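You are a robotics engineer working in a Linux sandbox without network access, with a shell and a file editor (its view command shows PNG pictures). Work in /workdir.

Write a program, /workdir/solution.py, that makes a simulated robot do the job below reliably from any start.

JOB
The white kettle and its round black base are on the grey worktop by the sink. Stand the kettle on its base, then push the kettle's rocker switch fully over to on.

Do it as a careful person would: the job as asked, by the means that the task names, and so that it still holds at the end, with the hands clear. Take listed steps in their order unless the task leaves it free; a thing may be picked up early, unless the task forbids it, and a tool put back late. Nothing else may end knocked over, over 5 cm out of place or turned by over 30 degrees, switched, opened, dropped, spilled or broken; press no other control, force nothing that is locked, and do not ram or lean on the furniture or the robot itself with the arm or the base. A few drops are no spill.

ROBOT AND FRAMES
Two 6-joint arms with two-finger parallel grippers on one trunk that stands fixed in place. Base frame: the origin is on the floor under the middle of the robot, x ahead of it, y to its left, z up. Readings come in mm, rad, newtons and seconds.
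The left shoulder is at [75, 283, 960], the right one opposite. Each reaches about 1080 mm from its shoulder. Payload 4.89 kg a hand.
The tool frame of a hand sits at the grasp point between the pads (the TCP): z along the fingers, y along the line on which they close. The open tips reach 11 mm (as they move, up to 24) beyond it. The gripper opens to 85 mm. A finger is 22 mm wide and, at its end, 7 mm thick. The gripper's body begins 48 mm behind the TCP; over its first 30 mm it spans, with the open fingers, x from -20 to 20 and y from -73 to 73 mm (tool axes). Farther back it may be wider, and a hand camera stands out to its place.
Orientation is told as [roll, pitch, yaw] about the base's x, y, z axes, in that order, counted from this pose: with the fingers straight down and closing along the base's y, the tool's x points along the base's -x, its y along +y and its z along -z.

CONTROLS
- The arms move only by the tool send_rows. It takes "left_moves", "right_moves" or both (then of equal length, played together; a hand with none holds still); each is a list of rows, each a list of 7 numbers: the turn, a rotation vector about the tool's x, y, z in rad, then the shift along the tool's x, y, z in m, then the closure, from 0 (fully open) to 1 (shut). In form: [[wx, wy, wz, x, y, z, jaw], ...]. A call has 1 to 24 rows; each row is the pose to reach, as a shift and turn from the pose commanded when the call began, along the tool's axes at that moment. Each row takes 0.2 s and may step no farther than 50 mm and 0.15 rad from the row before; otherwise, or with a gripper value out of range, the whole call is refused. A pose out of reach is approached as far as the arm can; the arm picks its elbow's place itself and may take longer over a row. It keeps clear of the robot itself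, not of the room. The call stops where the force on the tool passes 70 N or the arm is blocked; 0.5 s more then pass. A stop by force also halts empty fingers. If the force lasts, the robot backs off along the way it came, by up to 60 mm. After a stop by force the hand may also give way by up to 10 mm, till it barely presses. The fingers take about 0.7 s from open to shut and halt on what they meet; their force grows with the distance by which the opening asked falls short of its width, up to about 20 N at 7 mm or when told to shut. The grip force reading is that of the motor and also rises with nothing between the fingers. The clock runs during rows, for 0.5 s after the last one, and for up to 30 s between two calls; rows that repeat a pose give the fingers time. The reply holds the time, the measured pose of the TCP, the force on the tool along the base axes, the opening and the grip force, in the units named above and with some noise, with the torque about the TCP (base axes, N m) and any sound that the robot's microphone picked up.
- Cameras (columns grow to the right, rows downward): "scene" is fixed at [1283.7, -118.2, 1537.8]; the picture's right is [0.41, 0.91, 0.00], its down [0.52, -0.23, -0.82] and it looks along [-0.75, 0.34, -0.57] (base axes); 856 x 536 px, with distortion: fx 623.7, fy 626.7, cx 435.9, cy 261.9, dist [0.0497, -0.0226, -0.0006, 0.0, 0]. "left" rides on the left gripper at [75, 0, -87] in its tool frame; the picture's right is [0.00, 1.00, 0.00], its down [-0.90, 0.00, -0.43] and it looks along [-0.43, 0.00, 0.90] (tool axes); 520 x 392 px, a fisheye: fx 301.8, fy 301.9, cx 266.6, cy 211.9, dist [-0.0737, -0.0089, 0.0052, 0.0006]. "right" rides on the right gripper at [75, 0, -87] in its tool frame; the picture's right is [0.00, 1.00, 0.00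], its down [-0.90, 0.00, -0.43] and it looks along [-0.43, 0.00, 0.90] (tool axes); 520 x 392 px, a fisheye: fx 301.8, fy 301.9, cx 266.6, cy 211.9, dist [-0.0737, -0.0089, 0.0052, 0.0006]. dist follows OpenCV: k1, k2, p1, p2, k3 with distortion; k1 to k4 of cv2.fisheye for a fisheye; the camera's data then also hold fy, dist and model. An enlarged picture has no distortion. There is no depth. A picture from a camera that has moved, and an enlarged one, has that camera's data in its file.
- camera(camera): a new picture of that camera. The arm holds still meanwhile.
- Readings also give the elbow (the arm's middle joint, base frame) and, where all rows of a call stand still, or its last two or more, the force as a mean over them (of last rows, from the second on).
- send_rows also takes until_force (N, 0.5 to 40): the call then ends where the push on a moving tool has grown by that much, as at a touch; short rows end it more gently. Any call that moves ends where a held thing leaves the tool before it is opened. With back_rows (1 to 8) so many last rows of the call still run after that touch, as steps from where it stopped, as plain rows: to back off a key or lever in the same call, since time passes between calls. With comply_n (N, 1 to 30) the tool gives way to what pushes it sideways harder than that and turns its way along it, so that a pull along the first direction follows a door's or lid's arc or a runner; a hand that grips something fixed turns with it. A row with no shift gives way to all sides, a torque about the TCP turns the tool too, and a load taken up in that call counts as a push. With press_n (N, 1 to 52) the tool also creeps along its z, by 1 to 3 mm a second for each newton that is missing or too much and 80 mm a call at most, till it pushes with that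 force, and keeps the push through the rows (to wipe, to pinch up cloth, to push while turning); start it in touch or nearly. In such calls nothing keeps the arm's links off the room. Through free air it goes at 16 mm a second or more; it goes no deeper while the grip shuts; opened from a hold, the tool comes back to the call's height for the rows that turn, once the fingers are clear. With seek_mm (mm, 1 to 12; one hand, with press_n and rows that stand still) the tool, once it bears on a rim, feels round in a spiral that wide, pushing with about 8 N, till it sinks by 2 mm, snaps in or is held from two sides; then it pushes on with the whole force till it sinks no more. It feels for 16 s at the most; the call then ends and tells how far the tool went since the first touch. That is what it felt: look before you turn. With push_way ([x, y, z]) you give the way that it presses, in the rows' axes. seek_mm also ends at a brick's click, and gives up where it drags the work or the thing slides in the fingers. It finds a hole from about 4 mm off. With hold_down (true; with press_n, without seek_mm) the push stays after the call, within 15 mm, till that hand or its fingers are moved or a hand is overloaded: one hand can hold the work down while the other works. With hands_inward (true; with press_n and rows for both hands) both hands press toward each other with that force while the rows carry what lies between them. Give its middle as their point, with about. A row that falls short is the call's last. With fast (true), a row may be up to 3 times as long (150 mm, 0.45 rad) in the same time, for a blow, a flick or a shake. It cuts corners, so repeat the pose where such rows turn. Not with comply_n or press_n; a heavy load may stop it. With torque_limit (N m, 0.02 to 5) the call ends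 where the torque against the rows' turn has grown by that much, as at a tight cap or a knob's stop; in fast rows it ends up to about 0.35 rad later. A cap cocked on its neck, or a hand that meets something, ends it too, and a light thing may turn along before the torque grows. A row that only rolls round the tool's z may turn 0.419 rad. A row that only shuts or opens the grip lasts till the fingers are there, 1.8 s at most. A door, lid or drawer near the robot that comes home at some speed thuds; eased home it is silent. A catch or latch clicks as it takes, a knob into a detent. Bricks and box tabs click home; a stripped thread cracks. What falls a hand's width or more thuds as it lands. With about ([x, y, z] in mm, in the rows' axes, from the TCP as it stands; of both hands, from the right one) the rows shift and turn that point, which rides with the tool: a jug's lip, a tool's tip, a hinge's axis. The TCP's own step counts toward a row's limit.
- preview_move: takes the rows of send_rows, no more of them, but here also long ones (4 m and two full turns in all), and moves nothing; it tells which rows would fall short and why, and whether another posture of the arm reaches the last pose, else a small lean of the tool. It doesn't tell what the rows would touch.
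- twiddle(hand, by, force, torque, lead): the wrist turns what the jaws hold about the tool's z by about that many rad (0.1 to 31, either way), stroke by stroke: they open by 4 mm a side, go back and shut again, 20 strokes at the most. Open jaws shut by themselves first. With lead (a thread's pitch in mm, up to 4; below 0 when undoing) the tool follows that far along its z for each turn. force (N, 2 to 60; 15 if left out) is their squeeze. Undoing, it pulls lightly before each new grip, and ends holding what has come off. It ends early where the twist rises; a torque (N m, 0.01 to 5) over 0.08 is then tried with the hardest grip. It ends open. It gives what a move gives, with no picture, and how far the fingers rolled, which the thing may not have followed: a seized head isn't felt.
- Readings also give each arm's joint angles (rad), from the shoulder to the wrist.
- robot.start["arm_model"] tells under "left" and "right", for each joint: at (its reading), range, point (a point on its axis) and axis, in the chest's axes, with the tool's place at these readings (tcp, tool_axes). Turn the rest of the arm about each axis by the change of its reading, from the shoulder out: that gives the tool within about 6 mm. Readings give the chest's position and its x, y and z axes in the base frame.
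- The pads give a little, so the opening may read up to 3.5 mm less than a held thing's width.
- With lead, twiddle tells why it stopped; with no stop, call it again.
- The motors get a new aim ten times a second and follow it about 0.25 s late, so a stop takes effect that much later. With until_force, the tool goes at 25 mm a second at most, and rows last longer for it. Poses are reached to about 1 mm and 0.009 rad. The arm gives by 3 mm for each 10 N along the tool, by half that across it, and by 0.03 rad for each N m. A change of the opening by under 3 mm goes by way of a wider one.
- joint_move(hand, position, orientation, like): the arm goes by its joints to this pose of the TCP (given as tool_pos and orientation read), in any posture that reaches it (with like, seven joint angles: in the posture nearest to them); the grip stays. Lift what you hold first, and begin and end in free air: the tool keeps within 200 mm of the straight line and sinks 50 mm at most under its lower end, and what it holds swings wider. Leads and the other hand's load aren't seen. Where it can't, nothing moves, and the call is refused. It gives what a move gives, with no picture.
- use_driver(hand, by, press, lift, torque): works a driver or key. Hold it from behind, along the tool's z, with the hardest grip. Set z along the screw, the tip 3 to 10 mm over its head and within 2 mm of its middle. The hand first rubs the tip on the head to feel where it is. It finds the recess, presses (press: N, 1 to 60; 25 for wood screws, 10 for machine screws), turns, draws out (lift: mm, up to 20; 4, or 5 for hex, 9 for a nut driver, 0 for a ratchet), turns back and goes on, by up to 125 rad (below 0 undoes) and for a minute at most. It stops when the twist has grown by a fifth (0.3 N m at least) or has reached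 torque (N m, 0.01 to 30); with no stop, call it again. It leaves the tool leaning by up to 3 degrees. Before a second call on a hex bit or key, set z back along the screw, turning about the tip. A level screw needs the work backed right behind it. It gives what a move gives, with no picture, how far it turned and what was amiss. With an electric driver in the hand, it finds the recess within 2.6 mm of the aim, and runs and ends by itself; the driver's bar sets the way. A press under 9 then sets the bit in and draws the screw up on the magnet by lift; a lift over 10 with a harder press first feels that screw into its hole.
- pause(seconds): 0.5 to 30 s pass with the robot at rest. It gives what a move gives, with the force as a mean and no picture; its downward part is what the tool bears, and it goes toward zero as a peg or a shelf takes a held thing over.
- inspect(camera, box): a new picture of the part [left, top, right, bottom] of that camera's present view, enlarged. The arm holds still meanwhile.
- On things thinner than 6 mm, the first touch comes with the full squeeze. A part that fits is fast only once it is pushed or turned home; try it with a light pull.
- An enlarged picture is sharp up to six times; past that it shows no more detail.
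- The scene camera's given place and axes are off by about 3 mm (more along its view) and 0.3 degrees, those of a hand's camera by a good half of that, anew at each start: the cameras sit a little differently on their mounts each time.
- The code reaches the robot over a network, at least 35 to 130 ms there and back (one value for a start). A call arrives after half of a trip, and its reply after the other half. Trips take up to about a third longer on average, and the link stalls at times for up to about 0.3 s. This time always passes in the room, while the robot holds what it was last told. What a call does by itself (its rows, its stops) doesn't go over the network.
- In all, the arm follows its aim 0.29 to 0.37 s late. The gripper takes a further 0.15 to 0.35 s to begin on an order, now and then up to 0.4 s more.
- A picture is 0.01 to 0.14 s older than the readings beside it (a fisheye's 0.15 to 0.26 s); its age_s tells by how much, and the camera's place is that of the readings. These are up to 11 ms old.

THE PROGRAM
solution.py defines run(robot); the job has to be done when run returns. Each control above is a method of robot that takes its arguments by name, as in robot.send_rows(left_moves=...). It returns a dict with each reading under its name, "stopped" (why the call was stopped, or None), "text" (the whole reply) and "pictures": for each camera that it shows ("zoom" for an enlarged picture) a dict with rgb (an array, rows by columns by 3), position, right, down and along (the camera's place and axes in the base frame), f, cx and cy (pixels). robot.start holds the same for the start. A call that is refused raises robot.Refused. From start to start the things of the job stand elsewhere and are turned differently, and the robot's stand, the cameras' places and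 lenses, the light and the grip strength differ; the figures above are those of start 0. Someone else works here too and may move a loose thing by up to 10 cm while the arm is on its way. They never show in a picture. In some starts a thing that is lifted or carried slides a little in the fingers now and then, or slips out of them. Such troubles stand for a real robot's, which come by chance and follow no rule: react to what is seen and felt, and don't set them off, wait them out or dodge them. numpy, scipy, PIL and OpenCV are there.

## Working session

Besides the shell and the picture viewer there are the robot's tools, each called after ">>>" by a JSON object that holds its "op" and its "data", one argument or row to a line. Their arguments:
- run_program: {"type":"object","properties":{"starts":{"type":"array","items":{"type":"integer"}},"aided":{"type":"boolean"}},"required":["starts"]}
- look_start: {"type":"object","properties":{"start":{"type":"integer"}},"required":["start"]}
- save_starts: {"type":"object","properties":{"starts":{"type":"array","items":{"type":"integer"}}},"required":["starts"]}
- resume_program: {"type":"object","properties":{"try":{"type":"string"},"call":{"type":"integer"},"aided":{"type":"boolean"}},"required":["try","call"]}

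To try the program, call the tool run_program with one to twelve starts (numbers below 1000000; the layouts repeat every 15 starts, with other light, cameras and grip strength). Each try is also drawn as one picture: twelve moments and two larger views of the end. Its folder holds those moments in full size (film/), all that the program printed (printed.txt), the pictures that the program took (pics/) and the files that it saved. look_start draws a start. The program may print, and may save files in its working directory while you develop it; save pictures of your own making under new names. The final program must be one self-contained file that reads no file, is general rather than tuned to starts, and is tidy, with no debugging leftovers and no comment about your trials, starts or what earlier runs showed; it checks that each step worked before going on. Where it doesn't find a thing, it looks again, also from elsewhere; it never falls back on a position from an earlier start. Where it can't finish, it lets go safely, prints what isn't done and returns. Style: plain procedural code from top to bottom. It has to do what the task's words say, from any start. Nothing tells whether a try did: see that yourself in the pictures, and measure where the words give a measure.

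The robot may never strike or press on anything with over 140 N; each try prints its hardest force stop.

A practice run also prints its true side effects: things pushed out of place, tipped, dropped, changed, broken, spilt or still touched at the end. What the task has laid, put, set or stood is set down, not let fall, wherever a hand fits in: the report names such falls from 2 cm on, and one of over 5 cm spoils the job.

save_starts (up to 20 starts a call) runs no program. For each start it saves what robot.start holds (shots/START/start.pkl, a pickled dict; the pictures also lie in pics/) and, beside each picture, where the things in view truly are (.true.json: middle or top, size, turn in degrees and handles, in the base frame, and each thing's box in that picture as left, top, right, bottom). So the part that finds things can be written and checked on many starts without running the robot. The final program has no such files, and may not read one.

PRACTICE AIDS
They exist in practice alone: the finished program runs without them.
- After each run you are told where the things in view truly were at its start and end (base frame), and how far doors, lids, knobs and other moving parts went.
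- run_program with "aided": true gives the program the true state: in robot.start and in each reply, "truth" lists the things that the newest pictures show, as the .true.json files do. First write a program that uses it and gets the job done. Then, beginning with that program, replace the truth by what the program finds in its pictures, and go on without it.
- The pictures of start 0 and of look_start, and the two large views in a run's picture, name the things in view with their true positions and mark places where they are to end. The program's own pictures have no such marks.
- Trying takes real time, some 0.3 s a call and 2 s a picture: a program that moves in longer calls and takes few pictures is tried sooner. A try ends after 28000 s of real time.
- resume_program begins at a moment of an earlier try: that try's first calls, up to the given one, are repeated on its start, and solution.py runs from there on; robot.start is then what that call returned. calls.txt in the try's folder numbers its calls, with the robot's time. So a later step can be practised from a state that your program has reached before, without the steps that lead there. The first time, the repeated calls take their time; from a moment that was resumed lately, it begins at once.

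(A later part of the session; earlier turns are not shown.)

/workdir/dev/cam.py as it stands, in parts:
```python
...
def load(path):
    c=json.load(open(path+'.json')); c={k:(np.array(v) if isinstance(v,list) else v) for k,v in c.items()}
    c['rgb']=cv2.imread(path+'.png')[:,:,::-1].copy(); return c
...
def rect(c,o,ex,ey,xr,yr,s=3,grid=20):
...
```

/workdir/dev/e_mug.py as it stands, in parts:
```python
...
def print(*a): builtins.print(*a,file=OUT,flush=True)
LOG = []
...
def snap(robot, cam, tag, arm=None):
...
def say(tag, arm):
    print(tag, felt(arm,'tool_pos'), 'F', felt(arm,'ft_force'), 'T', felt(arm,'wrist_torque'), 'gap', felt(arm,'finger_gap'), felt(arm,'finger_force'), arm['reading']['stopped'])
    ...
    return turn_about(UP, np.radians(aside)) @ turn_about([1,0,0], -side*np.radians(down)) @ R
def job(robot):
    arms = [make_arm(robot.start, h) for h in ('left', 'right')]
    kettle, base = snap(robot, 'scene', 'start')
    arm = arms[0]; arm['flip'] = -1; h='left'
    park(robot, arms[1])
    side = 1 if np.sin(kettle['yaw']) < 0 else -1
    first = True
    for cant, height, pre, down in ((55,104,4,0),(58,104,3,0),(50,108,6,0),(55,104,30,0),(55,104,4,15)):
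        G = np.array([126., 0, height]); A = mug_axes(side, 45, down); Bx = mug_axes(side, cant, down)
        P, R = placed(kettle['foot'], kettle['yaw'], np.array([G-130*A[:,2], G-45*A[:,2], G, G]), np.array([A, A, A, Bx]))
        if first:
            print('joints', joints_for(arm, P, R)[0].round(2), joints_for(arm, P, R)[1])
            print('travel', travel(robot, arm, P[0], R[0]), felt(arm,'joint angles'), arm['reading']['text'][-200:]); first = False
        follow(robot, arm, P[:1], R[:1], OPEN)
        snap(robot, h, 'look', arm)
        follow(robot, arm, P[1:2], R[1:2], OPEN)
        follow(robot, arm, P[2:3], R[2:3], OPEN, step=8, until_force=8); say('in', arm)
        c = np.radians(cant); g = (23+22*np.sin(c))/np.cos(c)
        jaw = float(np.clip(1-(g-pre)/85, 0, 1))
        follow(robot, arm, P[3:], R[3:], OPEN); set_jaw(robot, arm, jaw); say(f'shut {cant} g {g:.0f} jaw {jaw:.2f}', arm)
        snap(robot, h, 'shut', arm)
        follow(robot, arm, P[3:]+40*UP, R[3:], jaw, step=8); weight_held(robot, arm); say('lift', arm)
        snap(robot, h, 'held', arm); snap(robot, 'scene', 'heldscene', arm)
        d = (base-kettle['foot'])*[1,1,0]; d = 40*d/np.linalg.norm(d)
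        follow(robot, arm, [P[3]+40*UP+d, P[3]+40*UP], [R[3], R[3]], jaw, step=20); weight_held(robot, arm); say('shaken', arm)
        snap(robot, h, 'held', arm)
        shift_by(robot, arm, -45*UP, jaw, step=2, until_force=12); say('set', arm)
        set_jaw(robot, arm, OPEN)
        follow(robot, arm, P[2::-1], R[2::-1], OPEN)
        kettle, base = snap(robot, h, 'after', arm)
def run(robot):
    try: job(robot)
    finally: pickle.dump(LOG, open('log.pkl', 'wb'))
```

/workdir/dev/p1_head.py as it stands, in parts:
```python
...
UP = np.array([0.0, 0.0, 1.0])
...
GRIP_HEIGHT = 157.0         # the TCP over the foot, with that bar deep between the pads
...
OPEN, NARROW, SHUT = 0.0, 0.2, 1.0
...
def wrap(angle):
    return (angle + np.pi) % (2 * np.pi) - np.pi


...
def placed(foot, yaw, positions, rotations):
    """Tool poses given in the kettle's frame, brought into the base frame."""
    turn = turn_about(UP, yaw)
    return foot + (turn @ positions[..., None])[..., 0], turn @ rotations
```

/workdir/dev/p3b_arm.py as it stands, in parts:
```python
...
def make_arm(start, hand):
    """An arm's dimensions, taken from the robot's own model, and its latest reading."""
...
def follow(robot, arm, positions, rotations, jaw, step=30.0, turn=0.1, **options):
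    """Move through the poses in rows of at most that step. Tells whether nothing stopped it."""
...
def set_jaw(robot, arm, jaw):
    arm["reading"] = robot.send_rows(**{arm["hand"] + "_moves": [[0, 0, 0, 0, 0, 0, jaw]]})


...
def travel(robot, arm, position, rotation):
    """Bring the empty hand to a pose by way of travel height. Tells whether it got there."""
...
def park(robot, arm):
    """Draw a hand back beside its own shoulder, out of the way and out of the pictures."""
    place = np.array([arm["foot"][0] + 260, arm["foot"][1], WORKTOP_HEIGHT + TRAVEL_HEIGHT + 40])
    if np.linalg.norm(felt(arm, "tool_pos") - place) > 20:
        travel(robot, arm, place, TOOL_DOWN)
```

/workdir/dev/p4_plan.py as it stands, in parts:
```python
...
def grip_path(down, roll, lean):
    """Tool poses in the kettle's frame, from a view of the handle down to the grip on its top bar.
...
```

```bash
cd /workdir; cat runs/014_start8/notes.txt runs/014_start2/notes.txt | cut -c1-200
```

```text
  start: kettle [793. 342. 910.] -134.0 tilt 0 base [989. 140.] seen True
joints [[-0.59  0.18  0.    2.13  0.74 -0.22 -0.79]
 [-0.38  0.29  0.    1.99  0.7  -0.42 -0.79]
 [-0.29  0.35  0.    1.9   0.68 -0.52 -0.79]
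 [-0.29  0.35  0.    1.9   0.68 -0.52 -0.96]] [421.27117606 370.39265069 339.50911338 339.50911338]
travel True [-0.586  0.175  0.     2.142  0.752 -0.222 -0.777] [-114.9, -308.6, 1332.5]
left joints allow a turn about the tool's z of: [2.269, -3.84]
chest position: [0.0, -0.0, 960.0]
chest axes: [[1.0, 0.0, -0.0001], [0.0, 1.0, -0.0001], [0.0001, 0.0001, 1.0]]
  look: kettle [793. 342. 910.] -134.0 tilt 0 base [989. 140.] seen True
in [ 706.1  250.6 1012.8] F [-0.3  0.7  0. ] T [ 0.04 -0.01  0.02] gap 85.4 0.0 None
shut 55 g 72 jaw 0.21 [ 705.1  251.1 1015.1] F [-2.2  0.2  0.5] T [-0.8   0.58  0.05] gap 73.2 12.9 None
  shut: kettle [791. 340. 909.] -133.0 tilt 1 base [989. 140.] seen True
lift [ 705.4  249.4 1054.1] F [  0.3  -0.5 -13.2] T [-1.06  1.09  0.02] gap 73.0 12.0 None
  held: kettle [794. 336. 947.] -135.0 tilt 4 base [989. 140.] seen True
  heldscene: kettle [794. 335. 947.] -135.0 tilt 4 base [989. 140.] seen True
shaken [ 704.1  253.2 1053.8] F [ -0.3   1.4 -13. ] T [-1.13  0.91  0.11] gap 73.0 11.4 None
  held: kettle [779. 351. 936.] -127.0 tilt 3 base [989. 140.] seen True
set [ 705.2  251.2 1022.4] F [-0.4 -1.1 -8. ] T [-1.06  1.06  0.  ] gap 73.0 11.6 stopped in row 20 (left hand): the force on the tool changed by as much as was asked; the commanded pose now lies on t
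  after: kettle [793. 340. 910.] -135.0 tilt 0 base [989. 140.] seen True
  look: kettle [793. 340. 910.] -135.0 tilt 0 base [989. 140.] seen True
in [ 704.4  251.7 1013.7] F [1.2 0.6 0.3] T [-0.05  0.    0.  ] gap 85.1 0.2 None
shut 58 g 79 jaw 0.11 [ 704.9  251.9 1011.4] F [ 1.2  1.9 -0.4] T [-0.69  0.47  0.1 ] gap 80.2 11.2 None
  shut: kettle [790. 340. 910.] -133.0 tilt 0 base [989. 140.] seen True
lift [ 703.1  251.1 1055.3] F [ -0.4  -0.6 -13.4] T [-1.09  1.02  0.03] gap 85.4 21.9 None
  held: kettle [788. 340. 952.] -134.0 tilt 0 base [989. 140.] seen True
  heldscene: kettle [788. 340. 952.] -134.0 tilt 0 base [989. 140.] seen True
shaken [ 702.4  251.1 1054. ] F [  0.4   0.  -13.2] T [-1.03  1.05  0.01] gap 84.5 20.3 None
  held: kettle [791. 337. 949.] -136.0 tilt 1 base [989. 140.] seen True
set [ 703.5  249.7 1010.9] F [-2.3 -1.1 -2.5] T [-0.89  0.83 -0.02] gap 81.8 12.3 None
  after: kettle [791. 337. 910.] -135.0 tilt 0 base [989. 140.] seen True
  look: kettle [791. 337. 910.] -135.0 tilt 0 base [989. 140.] seen True
in [ 702.2  247.5 1020.9] F [ 0.  -0.1 -0.2] T [0.03 0.03 0.02] gap 85.2 0.1 None
shut 50 g 62 jaw 0.34 [ 702.4  248.8 1017.5] F [-2.6 -0.5 -0.1] T [-0.75  0.63  0.05] gap 62.7 16.2 None
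  shut: kettle [790. 337. 909.] -134.0 tilt 1 base [989. 140.] seen True
lift [ 701.8  247.6 1057.2] F [ -0.6   0.2 -14.3] T [-1.08  1.07  0.  ] gap 62.5 13.3 None
  held: kettle [791. 334. 947.] -135.0 tilt 4 base [989. 140.] seen True
  heldscene: kettle [791. 334. 947.] -135.0 tilt 4 base [989. 140.] seen True
shaken [ 701.1  248.2 1059.5] F [ -0.1   0.5 -14.2] T [-1.14  0.97  0.11] gap 63.4 14.9 None
  held: kettle [787. 337. 948.] -133.0 tilt 3 base [989. 140.] seen True
set [ 702.1  246.1 1017.1] F [ 0.3  0.1 -9.3] T [-0.92  0.89 -0.03] gap 63.4 14.6 stopped in row 23 (left hand): the force on the tool changed by as much as was asked; the commanded pose now lies on t
  after: kettle [791. 334. 910.] -135.0 tilt 0 base [989. 140.] seen True
  look: kettle [791. 334. 910.] -135.0 tilt 0 base [989. 140.] seen True
in [ 702.5  244.9 1012.9] F [-0.6  0.2 -0.8] T [ 0.03 -0.02  0.  ] gap 85.2 0.0 None
shut 55 g 72 jaw 0.51 [ 700.6  243.6 1012.5] F [-3.1 -3.5 -0.9] T [-0.92  0.95  0.  ] gap 61.1 22.8 None
  shut: kettle [787. 332. 901.] -132.0 tilt 7 base [989. 140.] seen True
lift [ 701.5  244.5 1055.9] F [  0.6   0.4 -13.2] T [-1.03  1.15 -0.02] gap 57.2 22.9 None
  held: kettle [792. 330. 943.] -134.0 tilt 13 base [989. 140.] seen True
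  heldscene: kettle [792. 330. 943.] -134.0 tilt 13 base [989. 140.] seen True
shaken [ 704.4  244.2 1052.7] F [  0.1  -0.1 -13.6] T [-1.12  1.05  0.07] gap 55.1 22.8 None
  held: kettle [791. 332. 939.] -132.0 tilt 13 base [989. 140.] seen True
set [ 703.   245.9 1009.2] F [  0.6  -1.2 -13.4] T [-1.03  1.16  0.01] gap 55.1 22.7 None
  after: kettle [798. 330. 910.] -140.0 tilt 0 base [989. 140.] seen True
  look: kettle [798. 330. 910.] -140.0 tilt 0 base [989. 140.] seen True
in [ 702.5  250.8 1014.4] F [0.4 0.2 0.8] T [ 0.02 -0.02  0.02] gap 85.0 0.1 None
shut 55 g 72 jaw 0.21 [ 701.   250.1 1013.8] F [-1.2  0.6 -0.8] T [-0.64  0.65  0.03] gap 73.2 13.4 None
  shut: kettle [795. 330. 909.] -138.0 tilt 1 base [989. 140.] seen True
lift [ 701.   248.1 1053.4] F [  0.4  -0.1 -14.4] T [-0.95  1.14  0.  ] gap 73.2 13.0 None
  held: kettle [798. 326. 947.] -140.0 tilt 4 base [989. 140.] seen True
  heldscene: kettle [798. 326. 947.] -140.0 tilt 4 base [989. 140.] seen True
shaken [ 701.2  249.5 1052.6] F [ -0.5   1.8 -13.5] T [-1.11  1.06  0.11] gap 72.1 10.8 None
  held: kettle [783. 342. 944.] -130.0 tilt 4 base [989. 140.] seen True
set [ 701.   249.4 1012.8] F [-1.  -1.1 -8.2] T [-0.85  0.98  0.01] gap 72.1 10.1 stopped in row 23 (left hand): the force on the tool changed by as much as was asked; the commanded pose now lies on t
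  after: kettle [798. 328. 910.] -141.0 tilt 0 base [989. 140.] seen True
  start: kettle [723. 147. 910.] 119.0 tilt 0 base [940. 259.] seen True
joints [[ 0.58  0.29 -0.    1.99  0.7  -2.66  0.79]
 [ 0.42  0.33 -0.    1.92  0.68 -2.49  0.79]
 [ 0.34  0.37 -0.    1.87  0.67 -2.42  0.79]
 [ 0.34  0.37 -0.    1.87  0.67 -2.42  0.96]] [370.07975313 348.08984828 330.8023924  330.8023924 ]
travel True [ 0.583  0.288  0.     1.99   0.716 -2.662  0.777] ight_elbow: [-110.9, -307.2, 1333.6]
left joints allow a turn about the tool's z of: [1.222, -0.698]
chest position: [-0.0, -0.0, 960.2]
chest axes: [[1.0, 0.0, 0.0], [0.0, 1.0, 0.0], [0.0, 0.0, 1.0]]
  look: kettle [723. 147. 910.] 119.0 tilt 0 base [940. 259.] seen True
in [ 661.8  257.5 1013.5] F [ 0.4 -0.4 -0.4] T [ 0.02 -0.02  0.  ] gap 85.3 0.1 None
shut 55 g 72 jaw 0.21 [ 661.7  258.1 1013.2] F [-1.1 -1.7  0.4] T [ 0.82  0.39 -0.09] gap 73.3 12.4 None
  shut: kettle [720. 149. 909.] 117.0 tilt 1 base [940. 259.] seen True
lift [ 662.8  258.6 1055.2] F [ -0.2  -0.2 -13.9] T [1.32 0.79 0.02] gap 72.7 11.6 None
  held: kettle [724. 151. 950.] 119.0 tilt 4 base [940. 259.] seen True
  heldscene: kettle [724. 151. 950.] 119.0 tilt 4 base [940. 259.] seen True
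shaken [ 661.5  258.4 1053.5] F [  0.4  -0.3 -14.3] T [ 1.41  0.58 -0.08] gap 72.7 11.1 None
  held: kettle [712. 145. 946.] 113.0 tilt 3 base [940. 259.] seen True
set [ 661.7  258.3 1012.9] F [-1.7  2.  -9.4] T [1.26 0.72 0.03] gap 72.7 11.2 stopped in row 23 (left hand): the force on the tool changed by as much as was asked; the commanded pose now lies on the 
  after: kettle [722. 148. 910.] 119.0 tilt 0 base [940. 259.] seen True
  look: kettle [722. 148. 910.] 119.0 tilt 0 base [940. 259.] seen True
in [ 661.7  259.  1012.6] F [-0.2  1.4  0.1] T [ 0.01 -0.01 -0.02] gap 85.3 0.0 None
shut 58 g 79 jaw 0.11 [ 661.   257.2 1013.4] F [ 1.3 -2.  -0.9] T [0.64 0.47 0.02] gap 81.1 11.2 None
  shut: kettle [721. 149. 910.] 118.0 tilt 0 base [940. 259.] seen True
lift [ 661.8  260.3 1055.2] F [ -0.2  -0.1 -13.4] T [1.35 0.71 0.01] gap 81.1 11.7 None
  held: kettle [721. 151. 951.] 118.0 tilt 3 base [940. 259.] seen True
  heldscene: kettle [721. 151. 951.] 118.0 tilt 3 base [940. 259.] seen True
shaken [ 660.8  258.3 1054. ] F [  0.1  -0.2 -12.6] T [ 1.31  0.63 -0.06] gap 81.6 12.4 None
  held: kettle [716. 148. 950.] 116.0 tilt 2 base [940. 259.] seen True
set [ 660.4  259.3 1012.2] F [-2.5  2.9 -4.5] T [ 1.2   0.65 -0.01] gap 81.6 12.2 None
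  after: kettle [716. 148. 910.] 117.0 tilt 0 base [940. 259.] seen True
  look: kettle [716. 148. 910.] 117.0 tilt 0 base [940. 259.] seen True
in [ 657.7  260.6 1017.9] F [0.2 0.5 0.3] T [-0.04 -0.02 -0.01] gap 85.3 0.1 None
shut 50 g 62 jaw 0.34 [ 659.   260.8 1017.8] F [-2.2 -0.6  0.4] T [ 0.77  0.34 -0.03] gap 62.9 12.3 None
  shut: kettle [714. 149. 908.] 115.0 tilt 1 base [940. 259.] seen True
lift [ 659.4  260.6 1058. ] F [  0.6   0.3 -13.5] T [ 1.32  0.72 -0.02] gap 63.0 12.7 None
  held: kettle [719. 151. 948.] 117.0 tilt 4 base [940. 259.] seen True
  heldscene: kettle [719. 151. 948.] 117.0 tilt 4 base [940. 259.] seen True
shaken [ 659.1  260.4 1058.5] F [ -1.1  -0.4 -14.5] T [ 1.33  0.65 -0.01] gap 63.5 14.1 None
  held: kettle [718. 152. 947.] 117.0 tilt 2 base [940. 259.] seen True
set [ 659.5  260.9 1017.9] F [-0.1  1.9 -8.5] T [1.25 0.65 0.  ] gap 63.5 14.6 stopped in row 23 (left hand): the force on the tool changed by as much as was asked; the commanded pose now lies on the 
  after: kettle [717. 150. 910.] 117.0 tilt 0 base [940. 259.] seen True
  look: kettle [717. 150. 910.] 117.0 tilt 0 base [940. 259.] seen True
in [ 659.9  261.8 1014. ] F [-0.7  0.1  0.1] T [ 0.02 -0.03  0.  ] gap 85.0 0.1 None
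shut 55 g 72 jaw 0.51 [ 658.7  263.1 1012.6] F [-3.1  3.8  0.4] T [1.17 0.6  0.03] gap 68.2 21.7 None
  shut: kettle [716. 153. 907.] 116.0 tilt 2 base [940. 259.] seen True
lift [ 661.5  262.7 1054.7] F [  0.1   0.1 -14. ] T [ 1.33  0.77 -0.01] gap 59.6 21.9 None
  held: kettle [723. 155. 944.] 117.0 tilt 12 base [940. 259.] seen True
  heldscene: kettle [723. 155. 944.] 117.0 tilt 12 base [940. 259.] seen True
shaken [ 658.9  262.1 1054.4] F [ -0.7  -0.5 -13.3] T [ 1.38  0.71 -0.13] gap 56.5 21.4 None
  held: kettle [713. 150. 939.] 114.0 tilt 12 base [940. 259.] seen True
set [ 660.   262.4 1009. ] F [ -0.2   0.3 -12.7] T [ 1.32  0.79 -0.01] gap 56.5 21.4 None
  after: kettle [727. 155. 910.] 122.0 tilt 0 base [940. 259.] seen True
  look: kettle [727. 155. 910.] 122.0 tilt 0 base [940. 259.] seen True
in [ 660.   261.7 1014.1] F [0.9 0.3 0.5] T [0.01 0.02 0.01] gap 85.3 0.1 None
shut 55 g 72 jaw 0.21 [ 659.6  261.4 1013.4] F [-1.2 -0.6 -0.1] T [ 0.81  0.43 -0.04] gap 73.7 13.6 None
  shut: kettle [724. 156. 909.] 121.0 tilt 1 base [940. 259.] seen True
lift [ 659.5  263.7 1053.9] F [  0.1   0.3 -13.3] T [ 1.26  0.83 -0.02] gap 73.7 12.9 None
  held: kettle [726. 158. 949.] 121.0 tilt 4 base [940. 259.] seen True
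  heldscene: kettle [726. 158. 949.] 121.0 tilt 4 base [940. 259.] seen True
shaken [ 659.6  262.4 1054.4] F [ -1.3  -0.3 -13.3] T [ 1.33  0.71 -0.06] gap 72.9 11.9 None
  held: kettle [712. 150. 947.] 114.0 tilt 3 base [940. 259.] seen True
set [ 659.5  262.8 1012.2] F [-1.   2.5 -6. ] T [1.16 0.64 0.  ] gap 72.9 11.6 None
  after: kettle [727. 158. 910.] 123.0 tilt 0 base [940. 259.] seen True
```

View /workdir/runs/014_start8/film.png

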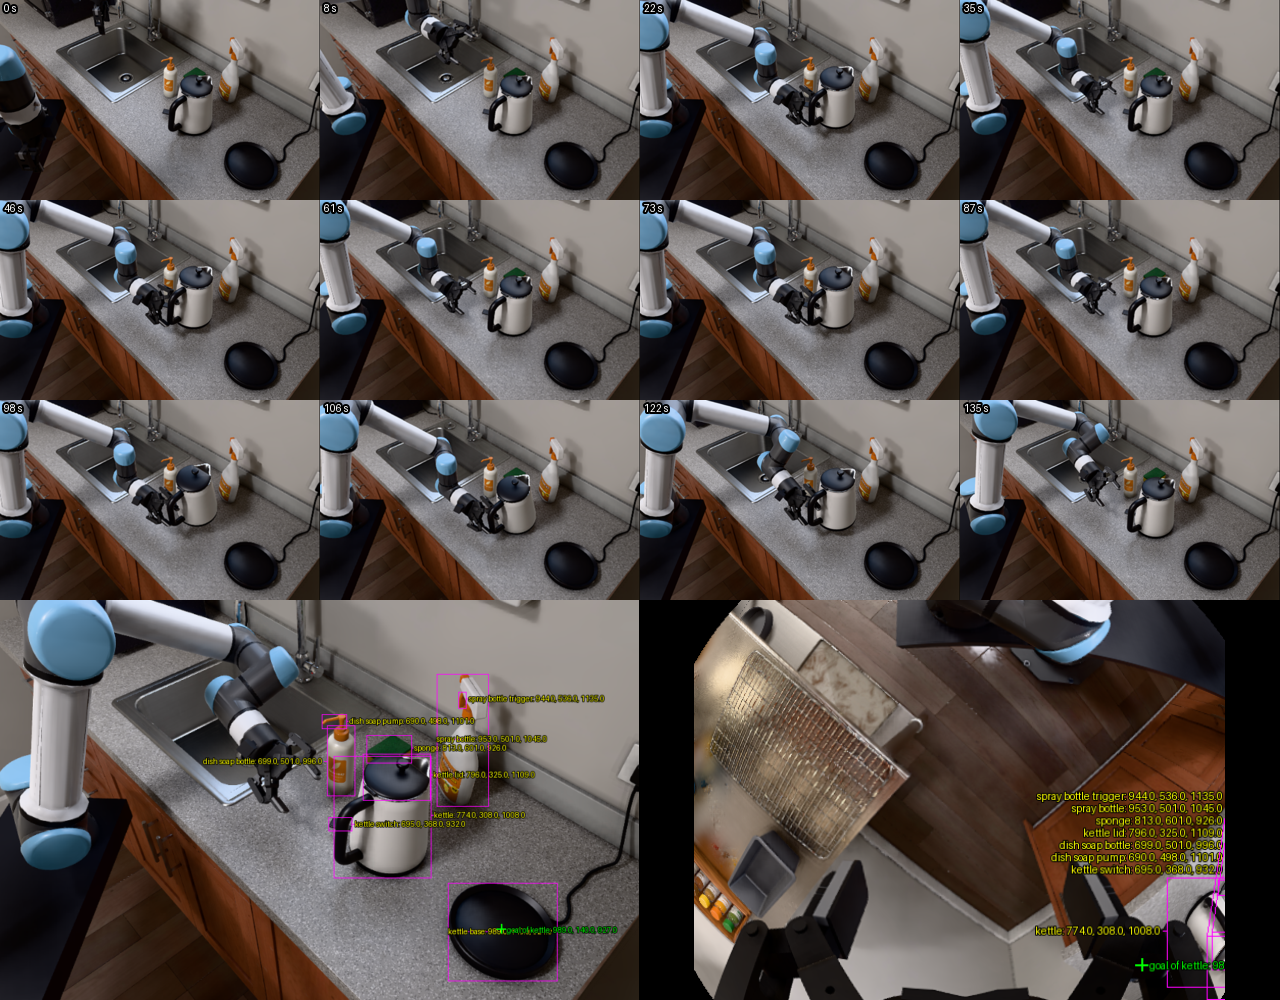

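```bash
cd /workdir; python3 - <<'E'
import pickle,numpy as np,cv2
L=pickle.load(open('runs/014_start8/log.pkl','rb'))
print([ (i,l['tag']) for i,l in enumerate(L)][:16])
ims=[L[i]['pic']['rgb'] for i in (7,8,9)]
L2=pickle.load(open('runs/014_start2/log.pkl','rb'))
ims2=[L2[i]['pic']['rgb'] for i in (7,8,9)]
im=np.vstack([np.hstack(ims),np.hstack(ims2)])
cv2.imwrite('dev/v.png',(255*(im[:,:,::-1]/255.)**0.7).astype(np.uint8))
for i in (7,8,9,11): print(L[i]['reading']['left_orientation'])
E
```

```text
[(0, 'start'), (1, 'look'), (2, 'shut'), (3, 'held'), (4, 'heldscene'), (5, 'held'), (6, 'after'), (7, 'look'), (8, 'shut'), (9, 'held'), (10, 'heldscene'), (11, 'held'), (12, 'after'), (13, 'look'), (14, 'shut'), (15, 'held')]
[-1.571, 0.787, 0.784]
[-1.573, 0.583, 0.784]
[-1.568, 0.536, 0.785]
[-1.573, 0.557, 0.784]
```

View /workdir/dev/v.png

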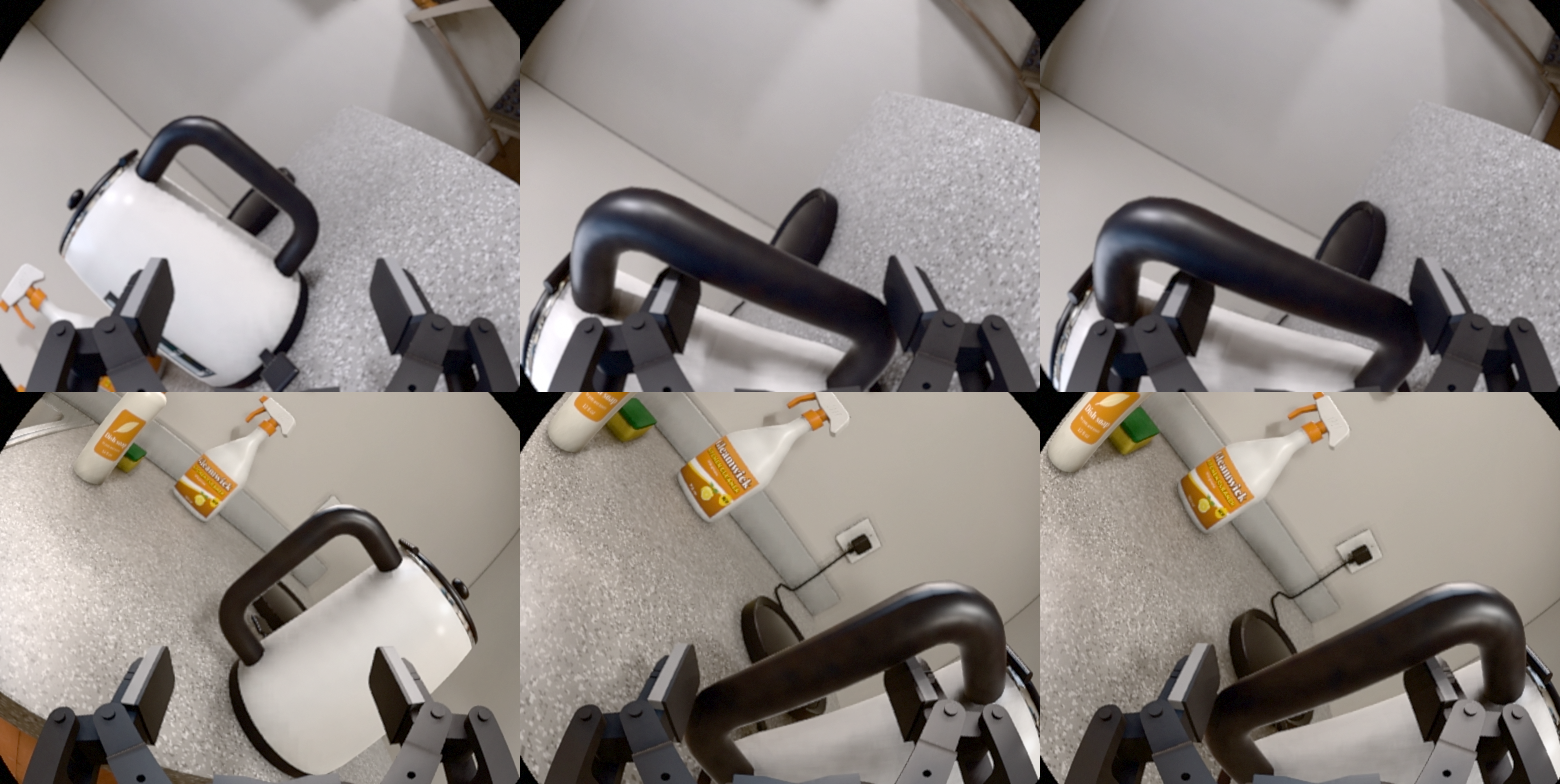

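```bash
cd /workdir; cat > dev/dl.py <<'E'
import pickle,numpy as np,cv2,sys
sys.path.insert(0,'/workdir/dev')
from cam import project,rect
def cam(p):
    return {k:(np.array(v,float) if isinstance(v,(list,tuple)) else v) for k,v in p.items()}
def kt(T):
    k=T['kettle']; a=np.radians(k['yaw']); C=np.array(k['centre'],float)-31.5*np.array([np.cos(a),np.sin(a),0]); C[2]=k['foot_top_z'][0]
    return C,a
def bt(T):
    b=T['kettle base']; B=np.array(b.get('top',b.get('centre')),float); B[2]=910; return B
E
python3 - <<'E'
import sys; sys.path.insert(0,'dev')
from dl import *
out=[]
for s,i in ((8,1),(2,1)):
    L=pickle.load(open(f'runs/014_start{s}/log.pkl','rb'))
    l=L[i]; C,a=kt(l['truth']); c=cam(l['pic']); print(c.keys(), l['truth']['kettle'])
    out.append(rect(c,C,np.array([np.cos(a),np.sin(a),0]),np.array([0,0,1.]),(-90,150),(-15,240),s=3,grid=20))
cv2.imwrite('dev/v.png',np.hstack(out))
E
```

```text
dict_keys(['position', 'right', 'down', 'along', 'f', 'cx', 'cy', 'fy', 'dist', 'model', 'age_s', 'rgb']) {'name': 'kettle', 'centre': [771.0, 319.0, 1008.0], 'size': [219.0, 156.0, 196.0], 'yaw': -134.0, 'tilt': 0, 'foot_top_z': [910.0, 1106.0], 'handles': [[706.0, 252.0, 1023.0]]}
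dict_keys(['position', 'right', 'down', 'along', 'f', 'cx', 'cy', 'fy', 'dist', 'model', 'age_s', 'rgb']) {'name': 'kettle', 'centre': [708.0, 175.0, 1008.0], 'size': [219.0, 156.0, 196.0], 'yaw': 119.0, 'tilt': 0, 'foot_top_z': [910.0, 1106.0], 'handles': [[662.0, 257.0, 1023.0]]}
```

View /workdir/dev/v.png

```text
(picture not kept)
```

```bash
cd /workdir; python3 - <<'E'
s=open('dev/e_mug.py').read()
head=s[:s.index('def job(robot):')]
open('dev/e_common.py','w').write(head+'''def run(robot):
    try: job(robot)
    finally: pickle.dump(LOG, open('log.pkl', 'wb'))
''')
E
cat > dev/e_swivel.py <<'E'
def job(robot):
    arms = [make_arm(robot.start, h) for h in ('left', 'right')]
    kettle, base = snap(robot, 'scene', 'start')
    arm = arms[0]; h='left'
    park(robot, arms[1])
    first = True
    for lift, out, height, target in ((0,0,160,225),(0,12,165,125),(3,0,157,225),(8,0,157,125),(8,6,160,225),(0,20,170,125)):
        p, r = grip_path(80, 0, 0)
        p = p + [out, 0, height-GRIP_HEIGHT]
        P, R = placed(kettle['foot'], kettle['yaw'], p, r)
        if first: travel(robot, arm, P[0], R[0]); first = False
        follow(robot, arm, P[:1], R[:1], OPEN)
        snap(robot, h, 'toplook', arm)
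        follow(robot, arm, P[1:3], R[1:3], NARROW)
        follow(robot, arm, P[3:], R[3:], NARROW, step=8, until_force=8)
        set_jaw(robot, arm, SHUT); say(f'lift {lift} out {out} h {height}', arm)
        turn = wrap(np.radians(target)-kettle['yaw'])
        yaws = kettle['yaw'] + turn*np.linspace(0,1,13)
        P2, R2 = placed(kettle['foot']+lift*UP, yaws, p[-1], r[-1])
        follow(robot, arm, P2[:7], R2[:7], SHUT, step=12, turn=0.07); say('  half', arm)
        snap(robot, 'scene', 'half', arm)
        follow(robot, arm, P2[7:], R2[7:], SHUT, step=12, turn=0.07); say('  end', arm)
        snap(robot, 'scene', 'end', arm)
        P, R = placed(kettle['foot'], yaws[-1], p, r)
        follow(robot, arm, P[-1:], R[-1:], SHUT, step=2)
        set_jaw(robot, arm, OPEN)
        follow(robot, arm, P[-2::-1], R[-2::-1], OPEN)
        kettle, base = snap(robot, h, 'topafter', arm)
E
cat dev/p1_head.py dev/p3b_arm.py dev/p4_plan.py dev/e_common.py dev/e_swivel.py > solution.py
```

```text
(no output)
```

>>> {"op": "run_program", "data": {
  "starts": [2,3],
  "aided": true
}}

```text
start 2: the program ran to its end; ended at 137 s after 85 calls; force stops 0; side effects: none; picture: runs/015_start2/film.png
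truly, at the start (base frame, mm): kettle middle [708.0, 175.0, 1008.0], turned 119.0 degrees; kettle base top [940.0, 259.0, 927.0], turned -135.0 degrees; kettle switch middle [780.0, 243.0, 932.0], turned to -0.0 degrees (shut 0.0, open 14.0); dish soap pump middle [655.0, 533.0, 1101.0], slid to -0.0 (shut 0.0, open 12.0); dish soap bottle middle [663.0, 536.0, 996.0], turned -20.0 degrees; kettle lid middle [721.0, 151.0, 1109.0], turned to -0.0 degrees (shut 0.0, open 82.0)
truly, at the end (base frame, mm): kettle middle [722.0, 154.0, 1008.0], turned 125.0 degrees; kettle base top [940.0, 259.0, 927.0], turned -135.0 degrees; kettle switch middle [787.0, 230.0, 932.0], turned to 0.0 degrees (shut 0.0, open 14.0); kettle lid middle [738.0, 131.0, 1109.0], turned to -0.0 degrees (shut 0.0, open 82.0); dish soap pump middle [655.0, 533.0, 1101.0], slid to -0.0 (shut 0.0, open 12.0); dish soap bottle middle [663.0, 536.0, 996.0], turned -20.0 degrees; kettle base middle [940.0, 259.0, 921.0], turned -45.0 degrees; spray bottle trigger middle [908.0, 571.0, 1135.0], turned to -0.0 degrees (shut 0.0, open 20.0); spray bottle middle [918.0, 536.0, 1045.0], turned -75.0 degrees
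truly, parts that move: kettle switch turns from 0 (shut) to 14 (open) degrees: -0 at the start, -0 to -0 on the way, 0 at the end; dish soap pump slides from 0 (shut) to 12 (open) mm: -0 at the start, -0 to -0 on the way, -0 at the end; kettle lid turns from 0 (shut) to 82 (open) degrees: -0 at the start, -0 to -0 on the way, -0 at the end; spray bottle trigger turns from 0 (shut) to 20 (open) degrees: -0 at the start, -0 to -0 on the way, -0 at the end

start 3: the program ran to its end; ended at 136 s after 84 calls; force stops 0; side effects: none; picture: runs/015_start3/film.png
truly, at the start (base frame, mm): kettle middle [629.0, 315.0, 1008.0], turned 136.0 degrees; kettle base top [917.0, 264.0, 927.0], turned 139.0 degrees; kettle switch middle [678.0, 401.0, 932.0], turned to -0.0 degrees (shut 0.0, open 14.0); kettle lid middle [648.0, 295.0, 1109.0], turned to -0.0 degrees (shut 0.0, open 82.0); dish soap pump middle [655.0, 533.0, 1101.0], slid to -0.0 (shut 0.0, open 12.0); dish soap bottle middle [663.0, 536.0, 996.0], turned -20.0 degrees
truly, at the end (base frame, mm): kettle middle [643.0, 309.0, 1008.0], turned 125.0 degrees; kettle base top [917.0, 264.0, 927.0], turned 139.0 degrees; kettle switch middle [708.0, 385.0, 932.0], turned to 0.0 degrees (shut 0.0, open 14.0); kettle lid middle [659.0, 286.0, 1109.0], turned to -0.0 degrees (shut 0.0, open 82.0); dish soap pump middle [655.0, 533.0, 1101.0], slid to -0.0 (shut 0.0, open 12.0); dish soap bottle middle [663.0, 536.0, 996.0], turned -20.0 degrees; spray bottle trigger middle [908.0, 571.0, 1135.0], turned to -0.0 degrees (shut 0.0, open 20.0); spray bottle middle [918.0, 536.0, 1045.0], turned -75.0 degrees; sponge middle [778.0, 636.0, 926.0]; kettle base middle [917.0, 264.0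, 921.0], turned -131.0 degrees
truly, parts that move: kettle switch turns from 0 (shut) to 14 (open) degrees: -0 at the start, -0 to -0 on the way, 0 at the end; kettle lid turns from 0 (shut) to 82 (open) degrees: -0 at the start, -0 to -0 on the way, -0 at the end; dish soap pump slides from 0 (shut) to 12 (open) mm: -0 at the start, -0 to -0 on the way, -0 at the end; spray bottle trigger turns from 0 (shut) to 20 (open) degrees: -0 at the start, -0 to -0 on the way, -0 at the end
```

```bash
cd /workdir; cat runs/015_start2/notes.txt runs/015_start3/notes.txt | grep -v toplook | cut -c1-150 | sed 's/ base .*//'
```

```text
  start: kettle [723. 147. 910.] 119.0 tilt 0
lift 0 out 0 h 160 [ 686.   214.6 1070.8] F [-0.8  4.6  0.9] T [ 0.16 -0.08  0.08] gap 23.2 20.6 None
  half [ 648.7  156.4 1067.4] F [-1.6 -1.6  0.7] T [ 0.01  0.12 -0.13] gap 24.8 14.3 None
  half: kettle [725. 138. 910.] 165.0 tilt 0
  end [ 670.9   94.2 1069.5] F [ 2.4  0.1 -3.4] T [-0.07  0.03 -0.32] gap 25.1 13.8 None
  end: kettle [731. 144. 909.] -141.0 tilt 1
  topafter: kettle [730. 142. 910.] -141.0 tilt 0
lift 0 out 12 h 165 [ 662.8   87.4 1073.6] F [3.1 1.6 0.7] T [-0.04  0.01  0.01] gap 24.4 18.9 None
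  half [ 644.   153.8 1074.7] F [ 1.4  1.3 -5.3] T [0.03 0.01 0.19] gap 24.7 19.0 None
  half: kettle [730. 145. 910.] 174.0 tilt 0
  end [ 681.5  212.7 1075. ] F [ 1.4  0.  -4. ] T [-0.04 -0.03  0.28] gap 24.7 19.2 None
  end: kettle [734. 144. 910.] 127.0 tilt 0
  topafter: kettle [732. 145. 910.] 127.0 tilt 0
lift 3 out 0 h 157 [ 685.4  207.  1067.2] F [-4.2  3.6  3.1] T [ 0.17  0.15 -0.03] gap 20.9 20.4 None
  half [ 657.7  148.6 1065.7] F [-0.2 -0.7 -9.7] T [ 0.12  0.34 -0.09] gap 22.1 17.5 None
  half: kettle [735. 141. 910.] 174.0 tilt 0
  end [ 678.3   91.6 1073.5] F [  0.1  -0.3 -14.4] T [-0.6   0.62  0.03] gap 21.5 17.0 None
  end: kettle [734. 145. 914.] -135.0 tilt 1
  topafter: kettle [734. 146. 910.] -136.0 tilt 0
lift 8 out 0 h 157 [ 677.9   92.3 1067.1] F [-4.4 -2.5  1.4] T [-0.15  0.18  0.  ] gap 21.1 21.2 None
  half [ 659.2  154.3 1074.3] F [ -0.4  -0.6 -13.4] T [0.08 0.85 0.01] gap 21.1 20.4 None
  half: kettle [736. 148. 916.] 175.0 tilt 1
  end [ 691.2  207.7 1075.2] F [ -0.1   0.2 -13.7] T [ 0.66  0.48 -0.03] gap 21.1 21.1 None
  end: kettle [736. 144. 917.] 125.0 tilt 0
  topafter: kettle [734. 143. 910.] 124.0 tilt 0
lift 8 out 6 h 160 [ 688.   209.9 1069.3] F [ 1.1  0.1 -3.8] T [ 0.09  0.11 -0.02] gap 25.2 15.3 None
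  half [ 652.3  151.2 1081.2] F [ 0.9 -2.4 -9.5] T [-0.02  0.09 -0.29] gap 25.2 14.4 None
  half: kettle [726. 135. 907.] 170.0 tilt 6
  end [ 676.5   85.6 1078.5] F [ 2.5 -0.4 -8.7] T [ 0.06 -0.04 -0.3 ] gap 26.6 13.9 None
  end: kettle [740. 131. 907.] -141.0 tilt 5
  topafter: kettle [739. 127. 910.] -144.0 tilt 0
lift 0 out 20 h 170 [ 662.9   70.9 1081.1] F [ 0.8 -2.2  0.5] T [-0.02 -0.13 -0.03] gap 23.2 21.8 None
  half [ 644.9  141.5 1079.9] F [-1.8 -1.2  1.1] T [-0.06  0.05  0.45] gap 23.5 22.6 None
  half: kettle [738. 129. 910.] 172.0 tilt 0
  end [ 684.8  205.1 1079.3] F [-1.5 -1.5 -0.3] T [-0.1   0.01  0.31] gap 23.5 21.4 None
  end: kettle [741. 129. 910.] 126.0 tilt 0
  topafter: kettle [740. 128. 910.] 125.0 tilt 0
  start: kettle [652. 293. 910.] 136.0 tilt 0
lift 0 out 0 h 160 [ 596.   346.2 1070.8] F [-4.1  3.7  4.8] T [ 0.16  0.15 -0.02] gap 23.3 31.5 None
  half [ 575.9  292.1 1069. ] F [-4.4  2.7  1.8] T [-0.16  0.74 -0.34] gap 24.1 27.5 None
  half: kettle [653. 288. 910.] 176.0 tilt 0
  end [ 600.8  239.4 1067.9] F [ 0.  -1.1 -2.2] T [-0.3   0.26 -0.19] gap 24.7 26.8 None
  end: kettle [659. 292. 910.] -139.0 tilt 0
  topafter: kettle [656. 292. 910.] -139.0 tilt 0
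lift 0 out 12 h 165 [ 590.2  234.7 1075.4] F [ 2.8 -2.2  0.3] T [ 0.03 -0.04  0.01] gap 24.7 29.0 None
  half [ 568.8  303.  1073.2] F [-0.1  1.8  0.1] T [ 0.   -0.12  0.3 ] gap 27.2 25.4 None
  half: kettle [654. 297. 910.] 176.0 tilt 0
  end [ 606.   362.2 1074.4] F [ 1.4  0.6 -2.2] T [0.02 0.01 0.33] gap 26.5 26.3 None
  end: kettle [658. 294. 910.] 127.0 tilt 0
  topafter: kettle [657. 296. 910.] 127.0 tilt 0
lift 3 out 0 h 157 [ 610.1  357.5 1067.8] F [-2.6  2.7  1.2] T [ 0.12  0.12 -0.05] gap 21.7 31.3 None
  half [ 582.2  300.5 1066.2] F [-1.8  0.6 -6.3] T [0.01 0.53 0.  ] gap 21.7 27.9 None
  half: kettle [659. 294. 910.] 175.0 tilt 0
  end [ 604.9  242.2 1068.9] F [  0.6  -0.3 -13.9] T [-0.61  0.59 -0.02] gap 21.7 27.8 None
  end: kettle [661. 295. 909.] -136.0 tilt 1
  topafter: kettle [658. 297. 910.] -135.0 tilt 0
lift 8 out 0 h 157 [ 604.2  243.  1068.5] F [-4.3 -4.1  3.8] T [-0.14  0.08 -0.01] gap 21.9 31.7 None
  half [ 584.7  306.  1070.4] F [ -0.6   0.6 -11.6] T [0.13 0.55 0.12] gap 22.4 30.2 None
  half: kettle [660. 301. 910.] 176.0 tilt 1
  end [ 614.5  358.5 1079.3] F [  0.3   0.  -13.5] T [ 0.68  0.52 -0.01] gap 22.4 29.6 None
  end: kettle [660. 295. 919.] 125.0 tilt 1
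  topafter: kettle [659. 295. 910.] 125.0 tilt 0
lift 8 out 6 h 160 [ 612.9  360.9 1067.1] F [ 0.4 -1.8 -2.2] T [ 0.07 -0.01 -0.01] gap 26.3 20.3 None
  half [ 577.3  303.8 1080.8] F [  1.   -0.7 -13.9] T [0.11 0.78 0.  ] gap 26.1 21.3 None
  half: kettle [652. 295. 912.] 174.0 tilt 4
  end [ 601.3  236.4 1078.3] F [  1.1   0.  -12.2] T [-0.35  0.28 -0.06] gap 26.1 21.1 None
  end: kettle [657. 286. 908.] -137.0 tilt 5
  topafter: kettle [661. 284. 910.] -134.0 tilt 0
lift 0 out 20 h 170 [ 594.9  214.8 1079.9] F [ 0.8 -2.   0.1] T [-0.17  0.15  0.08] gap 23.6 31.9 None
  half [ 566.9  291.7 1080. ] F [-1.1 -0.2  0.5] T [-0.06  0.23  0.28] gap 23.6 31.8 None
  half: kettle [661. 286. 910.] 177.0 tilt 0
  end [ 606.6  361.  1079.9] F [ 2.2 -1.4 -0.4] T [0.08 0.24 0.33] gap 23.6 31.7 None
  end: kettle [661. 283. 910.] 125.0 tilt 0
  topafter: kettle [661. 283. 910.] 125.0 tilt 0
```

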